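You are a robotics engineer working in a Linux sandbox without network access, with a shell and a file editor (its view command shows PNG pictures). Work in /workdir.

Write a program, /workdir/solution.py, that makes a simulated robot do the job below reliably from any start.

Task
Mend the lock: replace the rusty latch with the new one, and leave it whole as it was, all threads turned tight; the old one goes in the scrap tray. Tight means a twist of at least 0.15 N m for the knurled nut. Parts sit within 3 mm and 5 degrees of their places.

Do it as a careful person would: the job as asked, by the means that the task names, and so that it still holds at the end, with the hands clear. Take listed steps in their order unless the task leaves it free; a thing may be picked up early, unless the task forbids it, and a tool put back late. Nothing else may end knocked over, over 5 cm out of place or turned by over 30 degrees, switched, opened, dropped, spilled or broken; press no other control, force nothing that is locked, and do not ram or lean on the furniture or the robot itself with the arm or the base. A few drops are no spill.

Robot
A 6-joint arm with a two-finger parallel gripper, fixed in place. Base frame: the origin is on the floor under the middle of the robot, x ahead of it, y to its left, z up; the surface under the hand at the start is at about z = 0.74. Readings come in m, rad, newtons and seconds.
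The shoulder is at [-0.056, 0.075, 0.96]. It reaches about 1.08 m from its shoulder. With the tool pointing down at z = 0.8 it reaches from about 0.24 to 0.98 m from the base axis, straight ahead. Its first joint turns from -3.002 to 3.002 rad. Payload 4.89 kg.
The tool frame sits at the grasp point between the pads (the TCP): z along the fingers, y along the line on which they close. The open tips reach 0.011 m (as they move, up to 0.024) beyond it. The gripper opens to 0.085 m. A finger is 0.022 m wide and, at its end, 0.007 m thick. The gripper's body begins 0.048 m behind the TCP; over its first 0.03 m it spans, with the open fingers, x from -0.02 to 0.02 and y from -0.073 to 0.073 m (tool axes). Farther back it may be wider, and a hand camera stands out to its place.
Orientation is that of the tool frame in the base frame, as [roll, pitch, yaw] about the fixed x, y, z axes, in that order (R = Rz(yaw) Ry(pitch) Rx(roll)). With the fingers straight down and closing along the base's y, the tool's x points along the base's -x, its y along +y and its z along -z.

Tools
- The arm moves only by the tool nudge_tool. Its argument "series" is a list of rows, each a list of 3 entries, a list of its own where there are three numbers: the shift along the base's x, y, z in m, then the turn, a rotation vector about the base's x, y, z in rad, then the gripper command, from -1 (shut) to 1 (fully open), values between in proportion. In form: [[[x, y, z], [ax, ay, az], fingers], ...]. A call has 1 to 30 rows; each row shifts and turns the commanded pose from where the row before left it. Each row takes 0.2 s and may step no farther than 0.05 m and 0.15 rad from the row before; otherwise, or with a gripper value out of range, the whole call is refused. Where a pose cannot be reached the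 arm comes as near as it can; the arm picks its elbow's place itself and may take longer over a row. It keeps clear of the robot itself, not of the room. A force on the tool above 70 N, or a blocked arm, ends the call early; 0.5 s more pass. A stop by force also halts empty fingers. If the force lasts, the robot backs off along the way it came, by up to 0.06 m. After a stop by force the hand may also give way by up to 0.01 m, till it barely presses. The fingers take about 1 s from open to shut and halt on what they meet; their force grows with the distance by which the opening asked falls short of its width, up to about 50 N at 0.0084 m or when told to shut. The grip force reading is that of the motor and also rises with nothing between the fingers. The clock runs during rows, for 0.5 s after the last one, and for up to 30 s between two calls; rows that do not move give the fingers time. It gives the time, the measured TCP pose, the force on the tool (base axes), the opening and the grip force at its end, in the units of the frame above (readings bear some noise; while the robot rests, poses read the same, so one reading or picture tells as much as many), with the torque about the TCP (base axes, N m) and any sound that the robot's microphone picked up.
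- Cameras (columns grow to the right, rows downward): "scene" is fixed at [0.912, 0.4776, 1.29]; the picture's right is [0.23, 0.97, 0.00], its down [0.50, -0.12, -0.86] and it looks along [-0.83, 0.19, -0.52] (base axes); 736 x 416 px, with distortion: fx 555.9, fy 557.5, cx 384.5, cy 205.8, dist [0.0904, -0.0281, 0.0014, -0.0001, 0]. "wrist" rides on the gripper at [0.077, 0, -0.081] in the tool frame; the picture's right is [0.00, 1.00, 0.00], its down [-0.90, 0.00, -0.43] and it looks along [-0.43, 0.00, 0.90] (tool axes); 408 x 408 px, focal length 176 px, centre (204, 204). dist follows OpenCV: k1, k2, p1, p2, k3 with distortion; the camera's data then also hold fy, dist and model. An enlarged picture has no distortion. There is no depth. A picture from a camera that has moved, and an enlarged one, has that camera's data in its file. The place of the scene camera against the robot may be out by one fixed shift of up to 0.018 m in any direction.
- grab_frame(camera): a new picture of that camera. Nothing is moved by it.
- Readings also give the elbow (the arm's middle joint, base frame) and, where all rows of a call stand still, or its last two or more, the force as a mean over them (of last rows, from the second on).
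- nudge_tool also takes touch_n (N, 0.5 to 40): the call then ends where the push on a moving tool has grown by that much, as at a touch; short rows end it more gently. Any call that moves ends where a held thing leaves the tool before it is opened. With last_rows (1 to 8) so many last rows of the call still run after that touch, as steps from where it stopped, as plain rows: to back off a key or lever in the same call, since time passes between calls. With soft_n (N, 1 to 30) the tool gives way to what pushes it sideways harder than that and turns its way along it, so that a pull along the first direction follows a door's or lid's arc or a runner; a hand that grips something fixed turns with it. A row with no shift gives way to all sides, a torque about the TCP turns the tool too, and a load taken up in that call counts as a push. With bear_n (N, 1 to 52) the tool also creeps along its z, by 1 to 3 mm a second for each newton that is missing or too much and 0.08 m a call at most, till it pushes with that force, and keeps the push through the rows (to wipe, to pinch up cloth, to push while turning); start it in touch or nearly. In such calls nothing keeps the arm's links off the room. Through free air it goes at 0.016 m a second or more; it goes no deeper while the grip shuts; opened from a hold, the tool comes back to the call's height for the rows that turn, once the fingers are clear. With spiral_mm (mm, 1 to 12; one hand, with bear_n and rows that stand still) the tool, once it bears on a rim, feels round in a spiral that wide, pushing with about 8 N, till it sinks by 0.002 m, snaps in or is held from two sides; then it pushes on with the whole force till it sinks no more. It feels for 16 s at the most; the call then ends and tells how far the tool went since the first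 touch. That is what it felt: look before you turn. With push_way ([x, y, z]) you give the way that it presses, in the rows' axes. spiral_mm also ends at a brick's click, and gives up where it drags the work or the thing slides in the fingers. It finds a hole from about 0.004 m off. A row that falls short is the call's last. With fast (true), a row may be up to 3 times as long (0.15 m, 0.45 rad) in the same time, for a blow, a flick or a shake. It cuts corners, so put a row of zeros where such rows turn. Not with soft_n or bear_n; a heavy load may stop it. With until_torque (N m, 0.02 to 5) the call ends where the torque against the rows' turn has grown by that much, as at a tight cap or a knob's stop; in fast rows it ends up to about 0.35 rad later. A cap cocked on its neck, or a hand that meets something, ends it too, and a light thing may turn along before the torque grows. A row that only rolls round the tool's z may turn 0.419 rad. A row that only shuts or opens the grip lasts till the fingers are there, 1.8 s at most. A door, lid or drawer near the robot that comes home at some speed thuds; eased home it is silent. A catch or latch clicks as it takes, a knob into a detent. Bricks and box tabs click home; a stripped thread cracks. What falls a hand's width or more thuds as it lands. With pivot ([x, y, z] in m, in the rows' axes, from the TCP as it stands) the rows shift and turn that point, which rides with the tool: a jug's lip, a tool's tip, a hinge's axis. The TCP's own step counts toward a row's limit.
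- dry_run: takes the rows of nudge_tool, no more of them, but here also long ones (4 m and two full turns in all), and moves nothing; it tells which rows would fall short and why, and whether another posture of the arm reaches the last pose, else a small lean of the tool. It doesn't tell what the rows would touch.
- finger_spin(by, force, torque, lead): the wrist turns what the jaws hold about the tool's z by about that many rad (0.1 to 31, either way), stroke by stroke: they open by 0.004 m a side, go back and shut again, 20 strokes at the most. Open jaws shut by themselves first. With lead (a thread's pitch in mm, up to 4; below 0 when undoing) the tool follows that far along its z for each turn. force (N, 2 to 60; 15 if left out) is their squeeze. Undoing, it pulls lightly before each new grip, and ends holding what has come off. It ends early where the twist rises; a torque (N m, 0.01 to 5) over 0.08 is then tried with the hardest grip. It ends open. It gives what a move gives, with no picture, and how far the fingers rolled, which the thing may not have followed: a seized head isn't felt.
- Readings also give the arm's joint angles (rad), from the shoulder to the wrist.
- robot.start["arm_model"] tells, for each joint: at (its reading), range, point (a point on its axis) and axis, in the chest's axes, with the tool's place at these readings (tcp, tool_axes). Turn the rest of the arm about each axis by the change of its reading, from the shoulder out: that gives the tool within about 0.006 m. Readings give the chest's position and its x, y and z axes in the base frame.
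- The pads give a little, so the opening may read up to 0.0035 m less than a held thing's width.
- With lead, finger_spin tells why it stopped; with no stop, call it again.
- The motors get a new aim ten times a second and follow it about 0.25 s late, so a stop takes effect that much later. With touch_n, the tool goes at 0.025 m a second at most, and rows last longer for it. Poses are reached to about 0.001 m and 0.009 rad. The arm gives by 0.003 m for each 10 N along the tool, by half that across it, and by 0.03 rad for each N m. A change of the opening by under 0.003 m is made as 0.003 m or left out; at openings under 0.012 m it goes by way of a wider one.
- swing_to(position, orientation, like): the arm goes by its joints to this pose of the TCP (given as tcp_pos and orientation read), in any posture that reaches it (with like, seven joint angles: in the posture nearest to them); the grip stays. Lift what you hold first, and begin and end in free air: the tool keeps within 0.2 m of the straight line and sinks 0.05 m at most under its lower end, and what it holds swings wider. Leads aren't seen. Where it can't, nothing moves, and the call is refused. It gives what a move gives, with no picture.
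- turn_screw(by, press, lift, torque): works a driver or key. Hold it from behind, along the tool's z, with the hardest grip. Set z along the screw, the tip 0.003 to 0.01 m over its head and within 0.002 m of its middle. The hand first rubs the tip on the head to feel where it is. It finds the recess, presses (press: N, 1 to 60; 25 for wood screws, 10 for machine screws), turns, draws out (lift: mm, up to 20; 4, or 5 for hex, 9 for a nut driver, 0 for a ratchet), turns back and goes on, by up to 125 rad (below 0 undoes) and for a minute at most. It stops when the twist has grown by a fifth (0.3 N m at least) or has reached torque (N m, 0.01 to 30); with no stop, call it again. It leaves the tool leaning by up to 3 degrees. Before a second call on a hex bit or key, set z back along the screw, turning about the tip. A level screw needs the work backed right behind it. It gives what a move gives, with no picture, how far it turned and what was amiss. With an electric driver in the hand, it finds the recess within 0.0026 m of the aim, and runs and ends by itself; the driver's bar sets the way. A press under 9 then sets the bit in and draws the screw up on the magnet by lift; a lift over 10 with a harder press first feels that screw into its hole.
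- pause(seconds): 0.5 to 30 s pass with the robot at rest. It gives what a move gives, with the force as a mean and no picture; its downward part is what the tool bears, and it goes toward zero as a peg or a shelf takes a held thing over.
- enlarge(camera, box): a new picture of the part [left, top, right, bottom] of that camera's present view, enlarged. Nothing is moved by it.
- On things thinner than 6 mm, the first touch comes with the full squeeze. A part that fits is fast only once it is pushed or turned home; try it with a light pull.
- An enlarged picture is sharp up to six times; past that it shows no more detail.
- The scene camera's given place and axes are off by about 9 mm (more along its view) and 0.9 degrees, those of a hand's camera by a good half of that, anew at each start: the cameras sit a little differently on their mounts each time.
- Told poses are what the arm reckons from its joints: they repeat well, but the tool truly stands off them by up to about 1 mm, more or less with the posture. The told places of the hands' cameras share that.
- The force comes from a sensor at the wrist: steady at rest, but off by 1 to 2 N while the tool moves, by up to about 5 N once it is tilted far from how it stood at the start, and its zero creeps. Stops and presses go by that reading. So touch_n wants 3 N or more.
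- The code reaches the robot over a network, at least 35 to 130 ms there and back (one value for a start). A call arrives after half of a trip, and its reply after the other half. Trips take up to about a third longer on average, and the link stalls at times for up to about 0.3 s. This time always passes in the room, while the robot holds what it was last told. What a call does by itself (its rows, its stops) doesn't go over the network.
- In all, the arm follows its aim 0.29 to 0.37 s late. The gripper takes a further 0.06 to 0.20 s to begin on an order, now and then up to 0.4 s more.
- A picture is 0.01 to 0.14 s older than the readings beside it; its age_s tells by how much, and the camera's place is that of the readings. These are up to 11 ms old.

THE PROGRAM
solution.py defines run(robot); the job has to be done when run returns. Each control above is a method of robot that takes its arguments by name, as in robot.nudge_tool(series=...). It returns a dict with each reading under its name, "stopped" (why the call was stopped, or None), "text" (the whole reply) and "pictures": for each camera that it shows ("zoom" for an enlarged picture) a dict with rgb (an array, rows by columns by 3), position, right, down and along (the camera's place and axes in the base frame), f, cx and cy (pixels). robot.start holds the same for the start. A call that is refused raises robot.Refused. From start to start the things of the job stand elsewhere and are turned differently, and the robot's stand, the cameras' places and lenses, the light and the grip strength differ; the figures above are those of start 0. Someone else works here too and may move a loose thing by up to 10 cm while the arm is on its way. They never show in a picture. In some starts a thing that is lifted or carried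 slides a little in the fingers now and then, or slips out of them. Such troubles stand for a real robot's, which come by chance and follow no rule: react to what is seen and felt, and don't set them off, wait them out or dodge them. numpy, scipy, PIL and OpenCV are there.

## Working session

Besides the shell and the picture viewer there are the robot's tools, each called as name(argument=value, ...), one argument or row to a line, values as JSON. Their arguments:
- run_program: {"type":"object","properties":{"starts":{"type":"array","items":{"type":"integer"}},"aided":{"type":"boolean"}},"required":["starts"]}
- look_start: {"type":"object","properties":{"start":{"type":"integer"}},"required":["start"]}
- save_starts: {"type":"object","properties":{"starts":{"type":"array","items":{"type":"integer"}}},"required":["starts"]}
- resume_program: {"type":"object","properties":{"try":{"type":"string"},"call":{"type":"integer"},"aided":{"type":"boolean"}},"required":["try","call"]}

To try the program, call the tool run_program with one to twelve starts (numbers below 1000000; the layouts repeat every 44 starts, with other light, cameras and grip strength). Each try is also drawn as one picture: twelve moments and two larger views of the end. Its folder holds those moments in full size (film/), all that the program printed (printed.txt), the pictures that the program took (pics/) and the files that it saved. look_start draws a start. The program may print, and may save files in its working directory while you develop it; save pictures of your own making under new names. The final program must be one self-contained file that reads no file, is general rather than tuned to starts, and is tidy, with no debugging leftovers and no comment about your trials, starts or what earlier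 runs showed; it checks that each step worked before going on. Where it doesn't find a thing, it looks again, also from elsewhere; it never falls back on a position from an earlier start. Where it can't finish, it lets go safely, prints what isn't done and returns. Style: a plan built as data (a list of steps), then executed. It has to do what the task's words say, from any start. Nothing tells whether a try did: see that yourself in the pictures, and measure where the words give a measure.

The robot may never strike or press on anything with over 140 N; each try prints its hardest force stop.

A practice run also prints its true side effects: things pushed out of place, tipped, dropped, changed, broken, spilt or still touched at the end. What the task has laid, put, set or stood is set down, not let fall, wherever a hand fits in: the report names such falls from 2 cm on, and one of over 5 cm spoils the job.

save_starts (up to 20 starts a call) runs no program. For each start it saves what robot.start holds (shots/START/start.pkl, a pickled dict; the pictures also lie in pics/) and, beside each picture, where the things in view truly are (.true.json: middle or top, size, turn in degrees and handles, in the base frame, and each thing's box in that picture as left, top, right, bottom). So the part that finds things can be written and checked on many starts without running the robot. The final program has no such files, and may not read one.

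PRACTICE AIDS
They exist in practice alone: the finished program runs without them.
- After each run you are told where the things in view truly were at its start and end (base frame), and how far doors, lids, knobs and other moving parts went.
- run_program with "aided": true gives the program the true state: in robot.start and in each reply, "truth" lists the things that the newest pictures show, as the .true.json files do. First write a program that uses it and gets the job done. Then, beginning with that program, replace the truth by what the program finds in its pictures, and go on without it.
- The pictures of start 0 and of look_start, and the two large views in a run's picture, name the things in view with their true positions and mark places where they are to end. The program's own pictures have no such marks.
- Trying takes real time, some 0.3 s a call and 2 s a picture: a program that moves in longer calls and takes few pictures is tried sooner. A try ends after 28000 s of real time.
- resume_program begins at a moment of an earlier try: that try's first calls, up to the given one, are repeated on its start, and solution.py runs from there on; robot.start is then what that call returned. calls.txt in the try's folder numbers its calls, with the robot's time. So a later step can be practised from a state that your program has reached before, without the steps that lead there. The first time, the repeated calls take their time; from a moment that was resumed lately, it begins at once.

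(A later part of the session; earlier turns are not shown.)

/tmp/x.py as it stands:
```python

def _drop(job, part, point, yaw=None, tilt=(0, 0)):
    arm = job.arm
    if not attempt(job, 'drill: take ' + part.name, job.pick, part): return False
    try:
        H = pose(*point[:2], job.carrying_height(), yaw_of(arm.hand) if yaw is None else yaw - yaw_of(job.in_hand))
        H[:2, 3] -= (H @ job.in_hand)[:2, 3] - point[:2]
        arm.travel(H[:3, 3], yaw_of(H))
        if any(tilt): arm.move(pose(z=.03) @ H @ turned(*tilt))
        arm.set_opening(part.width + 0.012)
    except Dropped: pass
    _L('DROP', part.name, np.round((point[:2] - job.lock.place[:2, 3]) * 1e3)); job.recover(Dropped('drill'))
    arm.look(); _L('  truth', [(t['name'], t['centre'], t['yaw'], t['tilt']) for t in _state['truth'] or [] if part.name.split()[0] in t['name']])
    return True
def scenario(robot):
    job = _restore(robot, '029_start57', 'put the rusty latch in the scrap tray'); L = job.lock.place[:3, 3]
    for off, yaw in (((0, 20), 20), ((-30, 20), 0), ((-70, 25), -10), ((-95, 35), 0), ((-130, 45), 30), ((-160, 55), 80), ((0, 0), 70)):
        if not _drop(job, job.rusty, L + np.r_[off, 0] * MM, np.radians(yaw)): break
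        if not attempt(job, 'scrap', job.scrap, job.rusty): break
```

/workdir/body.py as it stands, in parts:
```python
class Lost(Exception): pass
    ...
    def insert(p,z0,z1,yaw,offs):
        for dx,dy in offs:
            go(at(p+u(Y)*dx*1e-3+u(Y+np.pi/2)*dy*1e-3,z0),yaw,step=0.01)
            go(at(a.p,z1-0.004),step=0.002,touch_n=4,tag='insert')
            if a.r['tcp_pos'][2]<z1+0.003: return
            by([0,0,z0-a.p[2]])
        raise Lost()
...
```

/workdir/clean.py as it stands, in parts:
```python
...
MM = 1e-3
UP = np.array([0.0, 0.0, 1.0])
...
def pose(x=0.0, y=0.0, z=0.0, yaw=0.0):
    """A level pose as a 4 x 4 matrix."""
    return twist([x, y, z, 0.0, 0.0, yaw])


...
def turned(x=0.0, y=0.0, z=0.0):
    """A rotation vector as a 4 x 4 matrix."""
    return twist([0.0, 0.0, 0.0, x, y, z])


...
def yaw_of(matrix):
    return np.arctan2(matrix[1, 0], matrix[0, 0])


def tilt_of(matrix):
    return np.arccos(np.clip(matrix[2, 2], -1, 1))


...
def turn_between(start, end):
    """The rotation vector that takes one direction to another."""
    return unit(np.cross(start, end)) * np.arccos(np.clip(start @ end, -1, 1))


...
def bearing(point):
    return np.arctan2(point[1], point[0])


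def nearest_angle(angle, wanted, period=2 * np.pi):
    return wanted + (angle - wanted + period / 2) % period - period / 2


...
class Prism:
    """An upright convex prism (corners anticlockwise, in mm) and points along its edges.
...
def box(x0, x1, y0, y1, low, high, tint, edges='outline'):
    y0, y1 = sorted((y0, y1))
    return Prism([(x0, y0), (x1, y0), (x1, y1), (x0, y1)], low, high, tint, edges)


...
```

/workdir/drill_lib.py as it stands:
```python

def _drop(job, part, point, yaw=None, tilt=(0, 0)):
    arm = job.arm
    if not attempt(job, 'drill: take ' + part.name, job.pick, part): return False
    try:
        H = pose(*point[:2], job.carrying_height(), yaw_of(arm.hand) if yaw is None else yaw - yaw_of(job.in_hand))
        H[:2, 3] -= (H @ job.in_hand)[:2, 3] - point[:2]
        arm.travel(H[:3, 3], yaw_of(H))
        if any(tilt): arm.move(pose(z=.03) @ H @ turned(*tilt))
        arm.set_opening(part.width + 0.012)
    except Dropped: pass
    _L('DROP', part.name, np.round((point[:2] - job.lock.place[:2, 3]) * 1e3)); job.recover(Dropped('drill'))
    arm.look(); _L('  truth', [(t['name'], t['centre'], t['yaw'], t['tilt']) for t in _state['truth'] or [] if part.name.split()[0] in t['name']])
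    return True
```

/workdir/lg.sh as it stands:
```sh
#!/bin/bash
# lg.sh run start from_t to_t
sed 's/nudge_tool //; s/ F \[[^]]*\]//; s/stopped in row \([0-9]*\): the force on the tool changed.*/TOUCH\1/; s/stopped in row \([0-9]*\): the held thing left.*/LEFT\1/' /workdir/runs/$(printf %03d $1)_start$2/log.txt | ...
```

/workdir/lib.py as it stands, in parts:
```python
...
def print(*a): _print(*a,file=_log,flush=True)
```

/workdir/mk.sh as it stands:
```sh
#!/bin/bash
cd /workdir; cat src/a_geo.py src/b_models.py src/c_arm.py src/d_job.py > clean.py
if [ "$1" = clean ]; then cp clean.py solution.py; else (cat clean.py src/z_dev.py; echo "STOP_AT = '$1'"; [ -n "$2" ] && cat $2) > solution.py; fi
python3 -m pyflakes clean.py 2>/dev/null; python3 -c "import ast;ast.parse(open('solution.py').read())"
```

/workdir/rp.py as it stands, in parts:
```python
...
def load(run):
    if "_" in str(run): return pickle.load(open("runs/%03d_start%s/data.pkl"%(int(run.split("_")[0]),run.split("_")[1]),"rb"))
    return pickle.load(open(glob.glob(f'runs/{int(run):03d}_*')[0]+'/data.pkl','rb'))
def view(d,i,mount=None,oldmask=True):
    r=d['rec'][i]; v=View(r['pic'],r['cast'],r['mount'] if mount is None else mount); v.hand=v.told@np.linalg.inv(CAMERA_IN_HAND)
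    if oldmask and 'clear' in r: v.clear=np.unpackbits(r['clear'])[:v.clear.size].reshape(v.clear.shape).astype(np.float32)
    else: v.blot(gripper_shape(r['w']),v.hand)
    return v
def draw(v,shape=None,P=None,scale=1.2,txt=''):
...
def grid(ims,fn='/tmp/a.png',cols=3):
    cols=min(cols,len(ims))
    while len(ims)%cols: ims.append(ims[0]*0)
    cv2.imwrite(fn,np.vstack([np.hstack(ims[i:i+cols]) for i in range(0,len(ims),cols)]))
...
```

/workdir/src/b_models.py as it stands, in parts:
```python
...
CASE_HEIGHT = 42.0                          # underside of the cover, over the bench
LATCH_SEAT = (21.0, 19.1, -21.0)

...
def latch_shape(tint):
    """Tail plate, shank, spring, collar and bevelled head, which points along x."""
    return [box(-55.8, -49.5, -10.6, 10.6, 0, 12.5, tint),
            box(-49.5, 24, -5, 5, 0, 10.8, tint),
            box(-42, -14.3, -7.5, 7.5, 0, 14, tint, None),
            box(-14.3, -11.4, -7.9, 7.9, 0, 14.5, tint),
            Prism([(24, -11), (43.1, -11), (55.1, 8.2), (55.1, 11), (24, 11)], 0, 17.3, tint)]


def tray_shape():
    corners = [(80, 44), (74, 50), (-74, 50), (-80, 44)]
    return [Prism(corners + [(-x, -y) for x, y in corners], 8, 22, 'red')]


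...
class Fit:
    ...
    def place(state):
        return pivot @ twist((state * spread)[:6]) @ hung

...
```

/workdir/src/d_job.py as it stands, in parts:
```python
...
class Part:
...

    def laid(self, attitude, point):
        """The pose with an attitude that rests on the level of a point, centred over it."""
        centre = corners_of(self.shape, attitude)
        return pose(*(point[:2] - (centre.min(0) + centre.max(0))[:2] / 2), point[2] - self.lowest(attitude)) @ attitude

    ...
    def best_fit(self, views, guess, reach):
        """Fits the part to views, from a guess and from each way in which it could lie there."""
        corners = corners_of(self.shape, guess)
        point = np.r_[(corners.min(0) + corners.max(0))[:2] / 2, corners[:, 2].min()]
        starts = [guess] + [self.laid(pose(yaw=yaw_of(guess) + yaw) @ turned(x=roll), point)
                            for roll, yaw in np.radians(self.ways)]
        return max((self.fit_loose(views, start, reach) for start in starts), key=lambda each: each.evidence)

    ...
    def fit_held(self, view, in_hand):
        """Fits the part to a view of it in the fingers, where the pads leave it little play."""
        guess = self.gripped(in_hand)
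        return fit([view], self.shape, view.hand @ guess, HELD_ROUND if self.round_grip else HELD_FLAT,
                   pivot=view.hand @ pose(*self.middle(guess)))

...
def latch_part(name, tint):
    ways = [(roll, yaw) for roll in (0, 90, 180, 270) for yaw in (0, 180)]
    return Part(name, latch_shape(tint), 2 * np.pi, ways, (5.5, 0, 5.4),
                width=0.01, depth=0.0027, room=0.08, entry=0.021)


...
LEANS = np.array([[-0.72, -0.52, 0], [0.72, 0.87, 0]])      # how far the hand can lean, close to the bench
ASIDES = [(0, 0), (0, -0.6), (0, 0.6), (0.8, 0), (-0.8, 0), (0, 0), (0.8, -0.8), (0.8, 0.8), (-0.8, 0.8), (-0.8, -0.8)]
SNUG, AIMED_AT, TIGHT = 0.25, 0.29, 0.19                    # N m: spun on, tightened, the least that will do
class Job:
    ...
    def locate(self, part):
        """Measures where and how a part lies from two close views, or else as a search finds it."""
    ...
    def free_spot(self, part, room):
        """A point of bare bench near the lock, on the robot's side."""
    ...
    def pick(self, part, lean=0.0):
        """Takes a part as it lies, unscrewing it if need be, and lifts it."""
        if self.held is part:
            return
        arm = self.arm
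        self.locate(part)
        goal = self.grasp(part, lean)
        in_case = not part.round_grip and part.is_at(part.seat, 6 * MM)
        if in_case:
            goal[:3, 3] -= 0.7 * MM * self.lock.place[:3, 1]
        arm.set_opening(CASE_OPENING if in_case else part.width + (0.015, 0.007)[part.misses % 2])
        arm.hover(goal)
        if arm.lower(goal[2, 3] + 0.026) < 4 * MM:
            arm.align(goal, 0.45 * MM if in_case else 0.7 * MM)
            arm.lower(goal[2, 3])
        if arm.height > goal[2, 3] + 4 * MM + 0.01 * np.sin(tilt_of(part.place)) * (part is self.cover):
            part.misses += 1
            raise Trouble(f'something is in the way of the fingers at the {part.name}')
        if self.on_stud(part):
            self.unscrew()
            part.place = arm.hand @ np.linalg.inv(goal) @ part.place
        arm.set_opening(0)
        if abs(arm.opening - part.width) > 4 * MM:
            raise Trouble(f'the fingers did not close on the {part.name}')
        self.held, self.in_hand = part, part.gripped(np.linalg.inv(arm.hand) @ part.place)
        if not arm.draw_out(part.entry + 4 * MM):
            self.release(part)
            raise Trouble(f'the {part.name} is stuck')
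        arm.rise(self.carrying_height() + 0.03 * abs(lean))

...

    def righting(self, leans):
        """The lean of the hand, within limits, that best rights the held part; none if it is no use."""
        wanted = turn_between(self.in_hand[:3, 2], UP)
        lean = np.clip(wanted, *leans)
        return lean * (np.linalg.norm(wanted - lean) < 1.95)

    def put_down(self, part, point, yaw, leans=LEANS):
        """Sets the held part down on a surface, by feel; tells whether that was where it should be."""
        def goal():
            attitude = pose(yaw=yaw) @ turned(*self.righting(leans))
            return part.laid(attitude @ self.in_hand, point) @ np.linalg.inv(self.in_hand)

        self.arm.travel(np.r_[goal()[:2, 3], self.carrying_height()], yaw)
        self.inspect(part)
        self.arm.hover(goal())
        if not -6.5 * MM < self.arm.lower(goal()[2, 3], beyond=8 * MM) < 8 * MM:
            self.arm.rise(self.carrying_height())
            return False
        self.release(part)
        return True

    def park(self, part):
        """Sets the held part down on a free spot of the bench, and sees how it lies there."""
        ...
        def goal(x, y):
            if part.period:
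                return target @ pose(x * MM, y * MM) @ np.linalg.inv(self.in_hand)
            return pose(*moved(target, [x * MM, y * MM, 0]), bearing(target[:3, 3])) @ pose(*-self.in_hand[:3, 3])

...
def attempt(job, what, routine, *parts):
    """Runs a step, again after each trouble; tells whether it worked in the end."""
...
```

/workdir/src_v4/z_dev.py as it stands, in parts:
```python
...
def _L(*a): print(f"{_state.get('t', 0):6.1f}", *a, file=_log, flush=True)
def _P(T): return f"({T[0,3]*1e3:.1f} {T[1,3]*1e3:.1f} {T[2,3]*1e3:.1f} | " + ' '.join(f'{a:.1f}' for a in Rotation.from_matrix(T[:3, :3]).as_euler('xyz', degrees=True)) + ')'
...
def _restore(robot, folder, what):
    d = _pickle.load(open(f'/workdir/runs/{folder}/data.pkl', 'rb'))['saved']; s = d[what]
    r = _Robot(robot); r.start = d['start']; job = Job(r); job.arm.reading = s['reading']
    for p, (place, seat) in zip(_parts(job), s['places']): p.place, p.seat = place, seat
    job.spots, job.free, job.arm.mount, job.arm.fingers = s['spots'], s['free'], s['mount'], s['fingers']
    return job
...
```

```bash
cd /workdir; python3 - <<'EOF'
p='src/b_models.py'; s=open(p).read()
a=s.index("    return [box(-55.8"); b=s.index("def tray_shape")
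s=s[:a]+'''    return [box(-55.2, -49.5, -10.8, 10.8, 0, 12.7, tint),
            box(-49.5, 24, -4.9, 4.9, 0, 10.6, tint),
            box(-42, -13.5, -7.5, 7.5, 0, 14, tint, None),
            box(-13.5, -11.4, -7.9, 7.9, 0, 14.7, tint),
            Prism([(24, -10.9), (43.1, -10.9), (55.2, 8.1), (55.2, 10.9), (24, 10.9)], 0, 16.7, tint)]


'''+s[b:]
open(p,'w').write(s)
EOF
./mk.sh; cat > /tmp/t3.py <<'EOF'
import sys; sys.path.insert(0,'/workdir')
from rp import *
from multiprocessing import Pool
def six(T): return np.r_[T[:3,3]*1e3,Rotation.from_matrix(T[:3,:3]).as_euler('xyz',degrees=True)]
def one(run):
    d=load(run); L=d['saved']['lift the cover off']['places'][0][0]; out=[]
    for n,f in enumerate(d['fits']):
        if 'latch' not in f['name'] or f['out'][1]<.7 or f['who'] not in('locate','inspect'): continue
        part=latch_part(f['name'],'rust' if 'rusty' in f['name'] else 'brass'); vs=[view(d,i) for i in f['ids']]; o=f['out'][0]
        if f['who']=='inspect':
            if 'new' not in f['name']: continue
            vs=[view(d,i,oldmask=False) for i in f['ids']]
            r=part.fit_held(vs[0],np.linalg.inv(vs[0].hand)@f['guess']); out.append(('held',six(np.linalg.inv(o)@r.place),f['out'][1],r.share))
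        else:
            r=part.best_fit(vs,f['guess'],5)
            if np.linalg.norm(o[:2,3]-L[:2,3])<.04:
                out.append((f['name']+' old',six(np.linalg.inv(L)@o),f['out'][1],r.share)); out.append((f['name']+' now',six(np.linalg.inv(L)@r.place),f['out'][1],r.share))
            elif 'new' in f['name']: out.append(('bench',six(np.linalg.inv(o)@r.place),f['out'][1],r.share))
    return out
if __name__=='__main__':
    with Pool(2,maxtasksperchild=1) as p: R=sum(p.map(one,'29_57 29_59 29_60 29_61 29_62 29_63 29_64 29_66 29_67 29_73'.split()),[])
    for k in sorted({r[0] for r in R}):
        A=np.array([r[1] for r in R if r[0]==k]); Sh=np.array([r[2:] for r in R if r[0]==k]); print(f'{k:16s}',len(A),A.mean(0),A.std(0),Sh.min(0),Sh.mean(0))
EOF
python3 /tmp/t3.py
```

```text
bench            11 [-0.26  0.02  0.97 -0.01  0.03  0.01] [0.19 0.06 0.36 0.28 0.34 0.07] [0.88 0.91] [0.94 0.95]
held             14 [-0.12 -0.02  0.31  0.01 -0.3   0.01] [0.43 0.03 0.81 0.01 1.31 0.01] [0.97 0.97] [0.99 0.99]
new latch now    10 [ 20.77  19.16 -20.82   0.18   0.14  -0.14] [0.36 0.44 0.95 0.37 1.18 0.18] [0.87 0.84] [0.91 0.92]
new latch old    10 [ 21.15  19.16 -21.77   0.15   0.28  -0.17] [0.3  0.42 0.81 0.34 0.91 0.17] [0.87 0.84] [0.91 0.92]
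rusty latch now  20 [ 20.37  19.   -20.57   0.57  -0.16   0.01] [0.16 0.16 0.36 0.43 0.29 0.04] [0.85 0.88] [0.95 0.96]
rusty latch old  20 [ 20.8   19.03 -21.51   0.61   0.05   0.03] [0.15 0.16 0.31 0.39 0.31 0.05] [0.85 0.88] [0.95 0.96]
```

```bash
cd /workdir; sed -i 's/LATCH_SEAT = (21.0, 19.1, -21.0)/LATCH_SEAT = (20.9, 19.1, -20.7)/' src/b_models.py; sed -i 's/width=0.01, depth=0.0027/width=0.01, depth=0.0035/' src/d_job.py
cat > d4.py <<'EOF'
def scenario(robot):
    job = _restore(robot, '029_start57', 'fit the new latch'); L = job.lock.place[:3, 3]
    for off, yaw in (((0, 20), 20), ((21, 19), 3), ((-70, 0), 10), ((-60, -50), 60), ((18, 12), 0), ((-30, 20), 0)):
        if not _drop(job, job.new, L + np.r_[off, 0] * MM, np.radians(yaw)): break
        if not attempt(job, 'seat', job.seat, job.new): break
EOF
cat drill_lib.py d4.py > /tmp/x.py; ./mk.sh '' /tmp/x.py
```

```text
(no output)
```

resume_program(
  try="029_start57",
  call=171,
  aided=true,
)

```text
start 57: the program ran to its end; ended at 2002 s after 780 calls; force stops 0; side effects: none; picture: runs/033_start57/film.png
truly, at the start (base frame, m): new latch middle [0.255, 0.584, 0.748], turned 65.0 degrees; lock cover middle [0.455, 0.7, 0.794], turned 0.0 degrees; knurled nut middle [0.408, 0.672, 0.791], turned 0.0 degrees; knurled nut middle [0.499, 0.697, 0.791], turned 0.0 degrees; rusty latch middle [0.476, 0.719, 0.769], turned 0.0 degrees; scrap tray top [0.268, 0.754, 0.744], turned -171.0 degrees
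truly, at the end (base frame, m): new latch middle [0.611, 0.453, 0.747], turned -78.0 degrees; lock cover middle [0.435, 0.48, 0.752], turned 0.0 degrees; knurled nut middle [0.53, 0.572, 0.746], turned 136.0 degrees; knurled nut middle [0.303, 0.483, 0.746], turned -56.0 degrees; rusty latch middle [0.269, 0.757, 0.752], turned 10.0 degrees; shank middle [0.653, 0.69, 0.779], turned 0.0 degrees; cork filler middle [0.759, 0.691, 0.762], turned 0.0 degrees; parts board middle [0.705, 0.74, 0.767], turned 0.0 degrees; leather sole middle [0.705, 0.799, 0.779], turned 0.0 degrees
Trouble while trying to seat: something is in the way of the fingers at the new latch
Trouble while trying to seat: it left the fingers
Trouble while trying to drill: take new latch: something is in the way of the fingers at the new latch
Trouble while trying to seat: something is in the way of the fingers at the new latch
Trouble while trying to seat: something is in the way of the fingers at the new latch
Trouble while trying to seat: something is in the way of the fingers at the new latch
Trouble while trying to seat: something is in the way of the fingers at the new latch
Trouble while trying to seat: it left the fingers
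Trouble while trying to seat: the new latch cannot be set upright
Trouble while trying to seat: the new latch cannot be set upright
Trouble while trying to seat: it left the fingers
```

```bash
cd /workdir; ./lg.sh 33 57 | grep -v "align\|search\|pause" | awk '!/ spot / || $7>0.55' | cut -c1-150 | grep -v "^[0-9.]* [0-9]* \[.*w 0.0[0-9]* *$" | grep -v "scrap tray\|TROUBLE drill\|STEP\|confirm" | sed 's/new latch //' | head -110
```

```text
623.2 fit#0 locate [0, 1] 0.98 (255.9 583.7 739.6 | -0.7 -0.3 64.9) T[0.255, 0.584, 0.748] 65.0 0
644.5 DROP [ 0. 20.]
649.9 truth [('new latch', [0.459, 0.694, 0.78], 38.0, 13)]
654.5 fit#1 locate [4, 5] 0.16 (451.2 726.1 755.4 | 87.4 -0.7 20.2) T[0.459, 0.694, 0.78] 38.0 13
661.3 fit#2 spot [7] 0.90 (459.0 693.2 766.0 | 0.7 5.0 37.0) T[0.459, 0.694, 0.78] 38.0 13
669.6 fit#4 locate [9, 10] 0.97 (458.0 692.8 772.1 | 3.1 11.6 37.7) T[0.459, 0.694, 0.78] 38.0 13
690.2 fit#5 inspect [12] 1.00 (623.4 460.5 819.9 | -0.3 10.4 126.7) hand (-6.6 0.1 -27.1 | -0.0 10.2 -0.0) T[0.622, 0.462, 0.828] 127.0 10
698.7 47 [618.8 465.9 767.7] w 0.0101 TOUCH28
709.9 fit#6 locate [13, 14] 0.97 (620.2 464.4 739.9 | -0.2 -0.1 126.7) T[0.62, 0.465, 0.748] 127.0 0
713.4 fit#7 locate [15, 16] 0.97 (620.1 464.7 739.3 | 0.4 -0.7 126.8) T[0.62, 0.465, 0.748] 127.0 0
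738.5 fit#8 inspect [19] 1.00 (477.2 719.2 811.1 | 0.4 -0.6 0.5) hand (-5.6 0.1 -27.2 | -0.0 -0.7 -0.0) T[0.477, 0.719, 0.82] 1.0 1
751.6 83 [482.6 719.3 788. ] w 0.0101 TOUCH14
761.4 fit#9 locate [25, 26] 0.94 (476.7 719.1 761.4 | 0.1 0.4 0.2) T[0.477, 0.719, 0.769] 0.0 0
765.0 fit#10 locate [27, 28] 0.93 (476.7 719.0 761.8 | -0.0 0.7 0.3) T[0.477, 0.719, 0.769] 0.0 0
784.5 DROP [21. 19.]
789.8 truth [('new latch', [0.479, 0.71, 0.781], 17.0, 40)]
794.5 fit#11 locate [32, 33] 0.32 (479.7 715.4 748.0 | -3.0 -2.0 10.4) T[0.479, 0.71, 0.781] 17.0 40
802.2 fit#12 spot [35] 0.66 (478.3 711.3 785.7 | 177.7 -5.1 17.3) T[0.479, 0.71, 0.781] 17.0 40
811.2 fit#14 locate [37, 38] 0.67 (476.8 713.7 787.1 | 151.2 -7.5 16.6) T[0.479, 0.71, 0.781] 17.0 40
822.4 137 [483.5 714.4 812.9] w 0.0252 TOUCH7
823.6 138 [483.4 714. 813. ] w 0.0252 TOUCH3
823.6 TROUBLE something is in the way of the fingers at the new latch
831.3 fit#15 locate [42, 43] 0.68 (476.7 713.5 787.6 | 151.9 -7.8 16.5) T[0.479, 0.71, 0.781] 17.0 40
842.7 151 [483.3 712.1 811.6] w 0.0 LEFT1
842.7 TROUBLE it left the fingers
850.6 fit#16 locate [45, 46] 0.70 (477.1 713.6 787.5 | 151.1 -7.0 16.7) T[0.479, 0.71, 0.781] 17.0 40
871.4 fit#17 inspect [49] 0.89 (622.8 460.8 830.5 | -179.8 -10.4 -53.6) hand (-6.2 0.1 -18.0 | 180.0 -10.4 0.0) T[0.623, 0.46, 0.825] -54.0 
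877.7 172 [625.8 455.7 782.7] w 0.0101 TOUCH22
896.0 fit#18 locate [50, 51] 0.98 (623.7 458.9 740.2 | 0.8 -0.4 -53.3) T[0.623, 0.459, 0.748] -53.0 0
907.9 fit#19 locate [52, 53] 0.85 (623.7 459.0 739.5 | 1.9 0.1 -53.5) T[0.623, 0.459, 0.748] -53.0 0
928.7 fit#20 inspect [55] 1.00 (476.4 719.1 810.3 | 0.3 -0.2 0.2) hand (-5.5 0.2 -26.4 | -0.0 -0.5 -0.0) T[0.476, 0.719, 0.819] 0.0 0
939.1 204 [482.3 719.6 787.5] w 0.0101 TOUCH14
949.1 fit#21 locate [59, 60] 0.92 (476.6 719.2 761.5 | -0.2 0.4 0.3) T[0.477, 0.719, 0.769] 0.0 0
952.6 fit#22 locate [61, 62] 0.94 (476.7 719.3 761.6 | 0.4 0.7 0.4) T[0.477, 0.719, 0.769] 0.0 0
964.2 225 [482.1 719.4 796.7] w 0.0151 TOUCH6
965.4 226 [482.2 719. 795.7] w 0.0148 TOUCH3
965.4 TROUBLE something is in the way of the fingers at the new latch
973.3 fit#23 locate [66, 67] 0.94 (476.7 719.3 761.6 | -0.2 0.3 0.1) T[0.477, 0.719, 0.769] 0.0 0
992.0 DROP [-70. 0.]
997.7 truth [('new latch', [0.376, 0.719, 0.777], 14.0, 96)]
1002.4 fit#24 locate [70, 71] 0.14 (389.2 701.1 753.6 | -179.7 -0.2 -175.1) T[0.376, 0.719, 0.777] 14.0 96
1010.1 fit#25 spot [73] 0.96 (378.4 710.6 778.2 | -96.0 -29.7 13.6) T[0.376, 0.719, 0.777] 14.0 96
1019.4 fit#27 locate [75, 76] 0.75 (378.5 711.6 777.5 | -91.1 -29.9 13.7) T[0.376, 0.719, 0.777] 14.0 96
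1029.6 271 [381.3 718.9 806.2] w 0.0255 TOUCH8
1031.1 272 [381.3 718.9 806.2] w 0.0255 TOUCH4
1031.1 TROUBLE something is in the way of the fingers at the new latch
1038.5 fit#28 locate [79, 80] 0.74 (378.4 711.6 777.7 | -91.5 -29.8 13.8) T[0.376, 0.719, 0.777] 14.0 96
1047.7 286 [381.4 719.3 821.1] w 0.0171 TOUCH4
1049.6 287 [381.5 719.3 806.4] w 0.0171 TOUCH7
1051.1 288 [381.5 719.3 806.4] w 0.0171 TOUCH4
1051.1 TROUBLE something is in the way of the fingers at the new latch
1058.8 fit#29 locate [83, 84] 0.76 (378.0 711.9 777.2 | -90.3 -29.5 12.1) T[0.376, 0.72, 0.777] 12.0 95
1067.7 300 [381.6 718.8 806.2] w 0.0252 TOUCH10
1069.1 301 [381.6 718.8 806.2] w 0.0252 TOUCH4
1069.1 TROUBLE something is in the way of the fingers at the new latch
1076.6 fit#30 locate [86, 87] 0.84 (378.0 711.9 777.4 | -91.1 -29.8 11.9) T[0.376, 0.72, 0.777] 12.0 95
1084.4 313 [381.9 718.9 821.5] w 0.0168 TOUCH4
1085.9 314 [381.2 718.4 813.1] w 0.0168 TOUCH5
1087.5 315 [381.2 718.4 806.5] w 0.0168 TOUCH5
1087.5 TROUBLE something is in the way of the fingers at the new latch
1095.2 fit#31 locate [89, 90] 0.87 (377.6 712.2 777.3 | -90.7 -29.6 10.7) T[0.376, 0.72, 0.777] 10.0 94
1115.0 fit#32 inspect [92] 0.98 (633.2 440.4 846.1 | -90.5 -29.1 36.7) hand (-3.7 -5.3 -25.2 | -90.0 -29.1 0.0) T[0.627, 0.447, 0.848] 37.0 
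1126.8 334 [632.6 447.5 787.7] w 0.0112 TOUCH29
1140.7 fit#33 locate [93, 94] 0.00 (617.7 469.3 748.7 | -89.8 0.3 -164.2) T[0.605, 0.5, 0.747] 19.0 177
1146.9 fit#34 spot [96] 0.99 (604.9 500.0 755.3 | -179.7 -2.8 19.2) T[0.605, 0.5, 0.747] 19.0 177
1154.7 fit#36 locate [98, 99] 0.97 (604.6 500.3 755.9 | 179.2 -2.6 19.2) T[0.605, 0.5, 0.747] 19.0 177
1158.2 fit#37 locate [100, 101] 0.93 (604.8 500.2 756.1 | 179.4 -2.5 19.2) T[0.605, 0.5, 0.747] 19.0 177
1179.8 369 [619. 462.8 842.8] w 0.0 LEFT12
1179.8 TROUBLE it left the fingers
1190.3 fit#38 locate [104, 105] 0.45 (630.5 477.0 736.9 | 94.6 0.8 -38.8) T[0.615, 0.481, 0.747] -39.0 177
1198.8 fit#39 spot [107] 0.99 (615.1 480.6 755.9 | -179.6 -2.6 -38.7) T[0.615, 0.481, 0.747] -39.0 177
1209.2 fit#41 locate [109, 110] 0.85 (615.3 481.1 755.4 | 178.8 -2.4 -38.7) T[0.615, 0.481, 0.747] -39.0 177
1228.5 fit#42 inspect [112] 0.77 (624.0 459.8 825.8 | 180.0 -3.7 -53.2) hand (-5.6 0.1 -16.3 | 180.0 -3.5 0.0) T[0.623, 0.46, 0.818] -53.0 1
1235.5 401 [626. 455.4 771.2] w 0.0101 TOUCH25
1253.9 fit#43 locate [113, 114] 0.99 (622.8 460.0 755.0 | 179.9 -2.2 -53.4) T[0.623, 0.46, 0.747] -54.0 177
1265.8 fit#44 locate [115, 116] 0.89 (622.7 460.1 755.6 | -178.9 -2.8 -53.7) T[0.623, 0.46, 0.747] -54.0 177
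1292.9 fit#45 inspect [118] 0.99 (622.8 460.5 825.4 | -180.0 -2.1 -53.1) hand (6.3 -0.0 -16.6 | 179.9 -1.8 180.0) T[0.623, 0.46, 0.818] -53.
1300.0 428 [626.3 455.2 771. ] w 0.0101 TOUCH26
1310.0 fit#46 locate [119, 120] 0.96 (623.2 459.9 754.2 | 180.0 -1.4 -53.3) T[0.623, 0.46, 0.747] -54.0 177
1321.9 fit#47 locate [121, 122] 0.88 (623.1 460.0 755.4 | -179.5 -2.9 -53.5) T[0.623, 0.46, 0.747] -54.0 177
1340.6 fit#48 inspect [124] 0.75 (623.9 460.4 826.4 | -179.8 -3.2 -53.5) hand (-5.6 0.1 -15.1 | 180.0 -3.3 0.0) T[0.624, 0.461, 0.819] -53.0
1347.7 453 [625.7 455.2 770.2] w 0.0101 TOUCH26
1357.7 fit#49 locate [125, 126] 0.87 (622.1 459.9 755.3 | -178.7 -3.2 -53.6) T[0.622, 0.459, 0.747] -53.0 177
1369.6 fit#50 locate [127, 128] 0.97 (622.3 459.7 754.9 | -179.4 -2.1 -53.2) T[0.622, 0.459, 0.747] -53.0 177
1397.9 fit#51 inspect [131] 0.85 (622.6 460.4 826.4 | -179.8 -3.2 -53.2) hand (-5.5 0.1 -14.6 | 180.0 -3.4 0.0) T[0.622, 0.46, 0.819] -53.0 
1405.0 481 [626.2 455.6 770.4] w 0.0101 TOUCH26
1423.6 fit#52 locate [132, 133] 0.96 (623.5 459.8 755.2 | 179.7 -2.4 -53.2) T[0.623, 0.46, 0.747] -54.0 177
1435.4 fit#53 locate [134, 135] 0.89 (623.1 459.9 755.1 | -178.9 -3.3 -53.6) T[0.623, 0.46, 0.747] -54.0 177
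1463.5 fit#54 inspect [138] 0.99 (623.3 460.3 826.6 | -180.0 -2.2 -53.6) hand (5.8 0.0 -15.9 | 179.9 -2.1 180.0) T[0.623, 0.46, 0.82] -54.0 
1470.8 510 [626.5 455.7 770.7] w 0.0101 TOUCH27
1489.0 fit#55 locate [139, 140] 0.89 (623.3 460.1 755.2 | -179.1 -3.0 -53.6) T[0.623, 0.46, 0.747] -54.0 177
1500.8 fit#56 locate [141, 142] 0.97 (623.7 460.0 755.2 | 179.7 -2.2 -53.3) T[0.623, 0.46, 0.747] -54.0 177
1527.6 fit#57 inspect [144] 0.80 (622.9 460.5 826.2 | -180.0 -3.2 -53.6) hand (-4.8 0.1 -16.0 | -180.0 -3.3 0.0) T[0.622, 0.461, 0.819] -54.
1534.6 537 [626. 456.6 770.9] w 0.0101 TOUCH25
1544.6 fit#58 locate [145, 146] 0.90 (623.1 460.7 755.4 | -179.4 -2.7 -53.5) T[0.623, 0.46, 0.747] -54.0 177
1544.6 TROUBLE the cannot be set upright
1549.3 fit#59 locate [147, 148] 0.87 (623.2 460.6 755.8 | -179.3 -2.8 -53.6) T[0.623, 0.46, 0.747] -54.0 177
1576.1 fit#60 inspect [150] 0.90 (622.6 460.2 825.6 | 179.9 -1.6 -53.6) hand (6.1 -0.0 -17.3 | 179.9 -1.7 180.0) T[0.623, 0.46, 0.819] -54.0
1583.1 563 [626.4 454.8 771.9] w 0.0101 TOUCH25
1601.5 fit#61 locate [151, 152] 0.87 (623.1 459.5 755.6 | -179.5 -2.8 -53.1) T[0.623, 0.459, 0.747] -53.0 177
1604.9 fit#62 locate [153, 154] 0.77 (623.3 459.7 755.6 | 179.6 -2.5 -52.9) T[0.623, 0.459, 0.747] -53.0 177
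1624.6 fit#63 inspect [157] 0.95 (623.3 460.2 826.6 | -179.9 -2.8 -53.2) hand (-5.1 0.1 -15.2 | 180.0 -2.9 0.0) T[0.623, 0.46, 0.819] -53.0 
1631.7 590 [626.6 455.8 770.6] w 0.0101 TOUCH26
1641.6 fit#64 locate [158, 159] 0.88 (623.3 459.6 755.8 | -179.2 -2.7 -53.6) T[0.623, 0.459, 0.747] -54.0 177
1653.5 fit#65 locate [160, 161] 0.98 (623.8 459.6 755.4 | -179.6 -2.5 -53.3) T[0.623, 0.459, 0.747] -54.0 177
1680.4 fit#66 inspect [163] 0.85 (623.1 460.0 825.9 | 180.0 -3.1 -53.2) hand (-6.0 0.0 -16.0 | 180.0 -3.3 0.0) T[0.623, 0.46, 0.818] -53.0 1
1687.5 616 [626.6 455.7 770.9] w 0.0101 TOUCH25
1705.9 fit#67 locate [164, 165] 0.98 (623.6 460.6 755.4 | -179.7 -2.7 -53.4) T[0.623, 0.46, 0.747] -54.0 177
1717.8 fit#68 locate [166, 167] 0.88 (623.5 460.6 755.3 | -179.8 -2.4 -53.5) T[0.623, 0.46, 0.747] -54.0 177
1736.2 fit#69 inspect [169] 0.83 (623.6 460.3 826.9 | -180.0 -2.9 -53.4) hand (-5.4 0.1 -15.1 | -180.0 -3.0 0.0) T[0.623, 0.46, 0.819] -53.0
```

```bash
cd /workdir; grep -n "" runs/033_start57/calls.txt | sed -n '574,584p' | cut -c1-120; python3 - <<'EOF'
p='src/d_job.py'; s=open(p).read()
s=s.replace('''        if arm.height > goal[2, 3] + 4 * MM + 0.01 * np.sin(tilt_of(part.place)) * (part is self.cover):
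''','''        if arm.height > goal[2, 3] + 4 * MM + 0.01 * part.slope():
''')
s=s.replace('''    def laid(self, attitude, point):
''','''    def slope(self):
        """The sine of the angle by which the part is off lying on one of its sides."""
        return np.sqrt(max(0, 1 - np.max(self.place[2, :3] ** 2)))

    def laid(self, attitude, point):
''')
old=s[s.index("    def righting(self, leans):"):s.index("    def put_down(")]
new='''    def righting(self, leans):
        """The lean of the hand, within limits, that best rights the held part; none if it is no use."""
        along, _, up = self.in_hand[:3, :3].T
        if self.held.round_grip:
            wanted = turn_between(up, UP)
            lean = np.clip(wanted, *leans)
            return lean * (np.linalg.norm(wanted - lean) < 1.95)
        roll = np.arctan2(up[1], up[2])
        return np.clip([roll, np.arctan(along[2] / along[0]), 0], *leans * [ROLL_OVER if abs(roll) > 2.5 else 1, 1, 1])

'''
s=s.replace(old,new)
s=s.replace("ASIDES = [","ROLL_OVER = 1.35\nASIDES = [")
open(p,'w').write(s)
EOF
cat > d5.py <<'EOF'
def scenario(robot):
    global ROLL_OVER
    job = _restore(robot, '029_start57', 'fit the new latch'); job.arm.reading = robot.start; job.arm.fingers = 0.4
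    job.new.place = pose(.6228, .46, .7555, np.radians(-53.4)) @ turned(x=np.pi)
    for k in range(3):
        job.pick(job.new); _L('picked', _P(job.in_hand))
        job.park(job.new); _L('parked', _P(job.new.place))
        if tilt_of(job.new.place) < .2: break
EOF
cat drill_lib.py d5.py > /tmp/x.py; ./mk.sh '' /tmp/x.py
```

```text
574:574 1238.8 s nudge_tool
575:575 1241.2 s nudge_tool
576:576 1242.7 s nudge_tool
577:577 1249.5 s nudge_tool
578:578 1252.4 s nudge_tool
579:579 1252.5 s enlarge
580:580 1253.9 s nudge_tool
581:581 1254.0 s enlarge
582:582 1261.3 s nudge_tool
583:583 1264.3 s nudge_tool
584:584 1264.4 s enlarge
```

resume_program(
  try="033_start57",
  call=581,
  aided=true,
)

```text
start 57: the program ran to its end; ended at 1330 s after 40 calls; force stops 0; side effects: none; picture: runs/034_start57/film.png
truly, at the start (base frame, m): new latch middle [0.255, 0.584, 0.748], turned 65.0 degrees; lock cover middle [0.455, 0.7, 0.794], turned 0.0 degrees; knurled nut middle [0.408, 0.672, 0.791], turned 0.0 degrees; knurled nut middle [0.499, 0.697, 0.791], turned 0.0 degrees; rusty latch middle [0.476, 0.719, 0.769], turned 0.0 degrees; scrap tray top [0.268, 0.754, 0.744], turned -171.0 degrees
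truly, at the end (base frame, m): new latch middle [0.172, 0.603, 0.748], turned -52.0 degrees; lock cover middle [0.435, 0.48, 0.752], turned 0.0 degrees; knurled nut middle [0.53, 0.572, 0.746], turned 136.0 degrees; knurled nut middle [0.303, 0.483, 0.746], turned -56.0 degrees; rusty latch middle [0.27, 0.755, 0.752], turned 9.0 degrees; scrap tray top [0.268, 0.754, 0.744], turned -171.0 degrees; scrap tray middle [0.268, 0.754, 0.751], turned -171.0 degrees; leaflet middle [0.186, 0.972, 0.873], turned -6.0 degrees
```

```bash
cd /workdir; sed 's/nudge_tool //; s/stopped in row \([0-9]*\): the force on the tool changed.*/TOUCH\1/' runs/034_start57/log.txt | grep -v "align\|search" | cut -c1-170
```

```text
1268.6   fit#0 locate new latch [0, 1] 0.00 (612.7 453.7 749.7 | 88.7 -1.6 128.4)  T[0.569, 0.469, 0.748] -53.0 0
1277.7   fit#1 spot new latch [3] 0.95 (569.3 468.4 739.4 | 0.9 0.8 -52.3)  T[0.569, 0.469, 0.748] -53.0 0
1280.4   fit#2 confirm new latch [3, 4] 0.93 (568.9 468.8 738.2 | 0.2 0.3 -52.3)  T[0.569, 0.469, 0.748] -53.0 0
1288.8   fit#3 locate new latch [5, 6] 0.98 (569.1 468.6 739.7 | 0.3 -0.0 -52.5)  T[0.569, 0.469, 0.748] -53.0 0
1297.1     21 [573.  464.3 792.2] w 0.0249 F [0.8, 0.3, 0.2]  
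1301.7     25 [571.5 464.2 765.2] w 0.0249 F [0.7, 0.3, -0.1]  
1305.6     27 [571.4 464.1 789. ] w 0.0101 F [1.2, 0.6, -1.8]  
1307.9 picked (4.9 0.0 -25.7 | -0.0 -0.2 -180.0)
1312.5   fit#4 inspect new latch [9] 1.00 (171.6 602.2 809.3 | -0.2 -1.4 -52.5) hand (4.6 0.2 -27.3 | 0.0 -1.5 180.0) T[0.171, 0.603, 0.818] -52.0 1
1319.1     32 [175.4 599.  767.4] w 0.0101 F [0.7, 0.6, 0.3] TOUCH24
1329.4   fit#5 locate new latch [10, 11] 0.87 (172.3 603.7 739.2 | 1.0 0.0 -52.2)  T[0.172, 0.603, 0.748] -52.0 0
1329.4 parked (172.3 603.7 739.2 | 1.0 0.0 -52.2)
```

```bash
cd /workdir; cat > d5.py <<'EOF'
def _flip(job, roll):
    job.pick(job.new); _L('picked', _P(job.in_hand))
    job.righting = lambda leans: np.array([roll, 0, 0])
    spot = job.free_spot(job.new, .11); yaw = nearest_angle(bearing(spot), yaw_of(job.arm.hand), np.pi)
    ok = job.put_down(job.new, spot, yaw); del job.righting
    _L('put', ok); job.locate(job.new); _L('flipped', _P(job.new.place))
def scenario(robot):
    job = _restore(robot, '029_start57', 'fit the new latch')
    for k in range(4):
        attempt(job, 'flip', _flip, job, 1.05)
        if tilt_of(job.new.place) > 2.5: break
    for k in range(3):
        attempt(job, 'aside', job.lay_aside, job.new); _L('parked', _P(job.new.place))
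        if tilt_of(job.new.place) < .2: break
EOF
cat drill_lib.py d5.py > /tmp/x.py; ./mk.sh '' /tmp/x.py
```

```text
(no output)
```

resume_program(
  try="029_start57",
  call=171,
  aided=true,
)

```text
start 57: the program ran to its end; ended at 798 s after 91 calls; force stops 0; side effects: none; picture: runs/035_start57/film.png
truly, at the start (base frame, m): new latch middle [0.255, 0.584, 0.748], turned 65.0 degrees; lock cover middle [0.455, 0.7, 0.794], turned 0.0 degrees; knurled nut middle [0.408, 0.672, 0.791], turned 0.0 degrees; knurled nut middle [0.499, 0.697, 0.791], turned 0.0 degrees; rusty latch middle [0.476, 0.719, 0.769], turned 0.0 degrees; scrap tray top [0.268, 0.754, 0.744], turned -171.0 degrees
truly, at the end (base frame, m): new latch middle [0.177, 0.608, 0.748], turned 35.0 degrees; lock cover middle [0.435, 0.48, 0.752], turned 0.0 degrees; knurled nut middle [0.53, 0.572, 0.746], turned 136.0 degrees; knurled nut middle [0.303, 0.483, 0.746], turned -56.0 degrees; rusty latch middle [0.27, 0.755, 0.752], turned 9.0 degrees; scrap tray top [0.268, 0.754, 0.744], turned -171.0 degrees; scrap tray middle [0.268, 0.754, 0.751], turned -171.0 degrees; leaflet middle [0.186, 0.972, 0.873], turned -6.0 degrees
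Trouble while trying to flip: it left the fingers
```

```bash
cd /workdir; sed 's/nudge_tool //; s/stopped in row \([0-9]*\): the force on the tool changed.*/TOUCH\1/' runs/035_start57/log.txt | grep -v "align\|search\|spot\|confirm" | grep -v "\] *$" | cut -c1-170
```

```text
   0.0 STEP flip call 0 cpu 1
 623.2   fit#0 locate new latch [0, 1] 0.99 (255.9 583.7 739.9 | -0.5 -0.6 65.0)  T[0.255, 0.584, 0.748] 65.0 0
 640.6 picked (-5.4 0.0 -26.1 | 0.0 -0.4 0.0)
 645.2   fit#1 inspect new latch [3] 0.77 (633.7 447.0 810.2 | -0.4 1.7 36.6) hand (-3.1 0.1 -26.8 | 0.0 1.8 -0.0) T[0.632, 0.446, 0.819] 37.0 1
 659.2     17 [634.5 447.4 763.3] w 0.0101 F [-1.3, -0.6, -1.8] TOUCH26
 665.2 put True
 676.4   fit#2 locate new latch [4, 5] 0.93 (616.7 462.9 739.9 | 0.6 -0.2 35.5)  T[0.616, 0.463, 0.748] 35.0 0
 676.4 flipped (616.7 462.9 739.9 | 0.6 -0.2 35.5)
 676.4 STEP flip call 26 cpu 2
 680.1   fit#3 locate new latch [6, 7] 0.94 (616.9 462.8 740.3 | -0.2 -0.3 35.5)  T[0.616, 0.463, 0.748] 35.0 0
 694.3     37 [621.3 466.3 784.7] w 0.0 F [0.7, 0.4, -0.5] stopped in row 7: the held thing left the tool; the commanded pose is  
 694.3 TROUBLE it left the fingers
 705.6   fit#4 locate new latch [9, 10] 0.92 (616.7 462.7 740.3 | -0.6 -0.2 35.3)  T[0.616, 0.463, 0.748] 35.0 0
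 723.1 picked (-5.4 0.0 -26.2 | 0.0 0.1 -0.0)
 724.3   fit#5 inspect new latch [12] 0.74 (633.6 447.1 809.9 | -0.2 1.8 36.6) hand (-3.1 0.1 -27.1 | 0.0 1.6 -0.0) T[0.631, 0.446, 0.819] 37.0 0
 738.2     58 [633.9 447.1 763.3] w 0.0101 F [-0.7, -0.6, -1.4] TOUCH25
 744.0 put True
 755.1   fit#6 locate new latch [13, 14] 0.80 (614.6 465.0 754.9 | -178.1 -2.1 34.8)  T[0.614, 0.465, 0.748] 35.0 0
 755.1 flipped (614.6 465.0 754.9 | -178.1 -2.1 34.8)
 755.1 STEP aside call 67 cpu 4
 758.8   fit#7 locate new latch [15, 16] 0.94 (614.2 465.0 740.4 | -0.5 0.1 34.9)  T[0.614, 0.465, 0.748] 35.0 0
 780.8   fit#8 inspect new latch [18] 0.99 (177.1 607.9 810.9 | 0.4 -0.5 35.1) hand (-4.9 0.2 -27.2 | -0.0 -0.5 -0.0) T[0.177, 0.608, 0.82] 35.0 0
 787.8     83 [181.1 610.7 766.8] w 0.0101 F [0.3, 0.1, 0.4] TOUCH25
 798.0   fit#9 locate new latch [19, 20] 0.98 (177.3 607.9 739.6 | -0.4 -0.2 35.3)  T[0.177, 0.608, 0.748] 35.0 0
 798.0 parked (177.3 607.9 739.6 | -0.4 -0.2 35.3)
```

```bash
cd /workdir; python3 - <<'EOF'
import sys; sys.path.insert(0,'/workdir')
from rp import *
d=load('35_57'); ims=[]
for n in (1,8,6):
    f=d['fits'][n]
    i=f['ids'][-1]
    v=view(d,i); ims.append(draw(v,latch_shape('brass'),f['out'][0],scale=1.6,txt=str(n)))
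grid(ims,cols=3)
EOF
```

```text
(no output)
```

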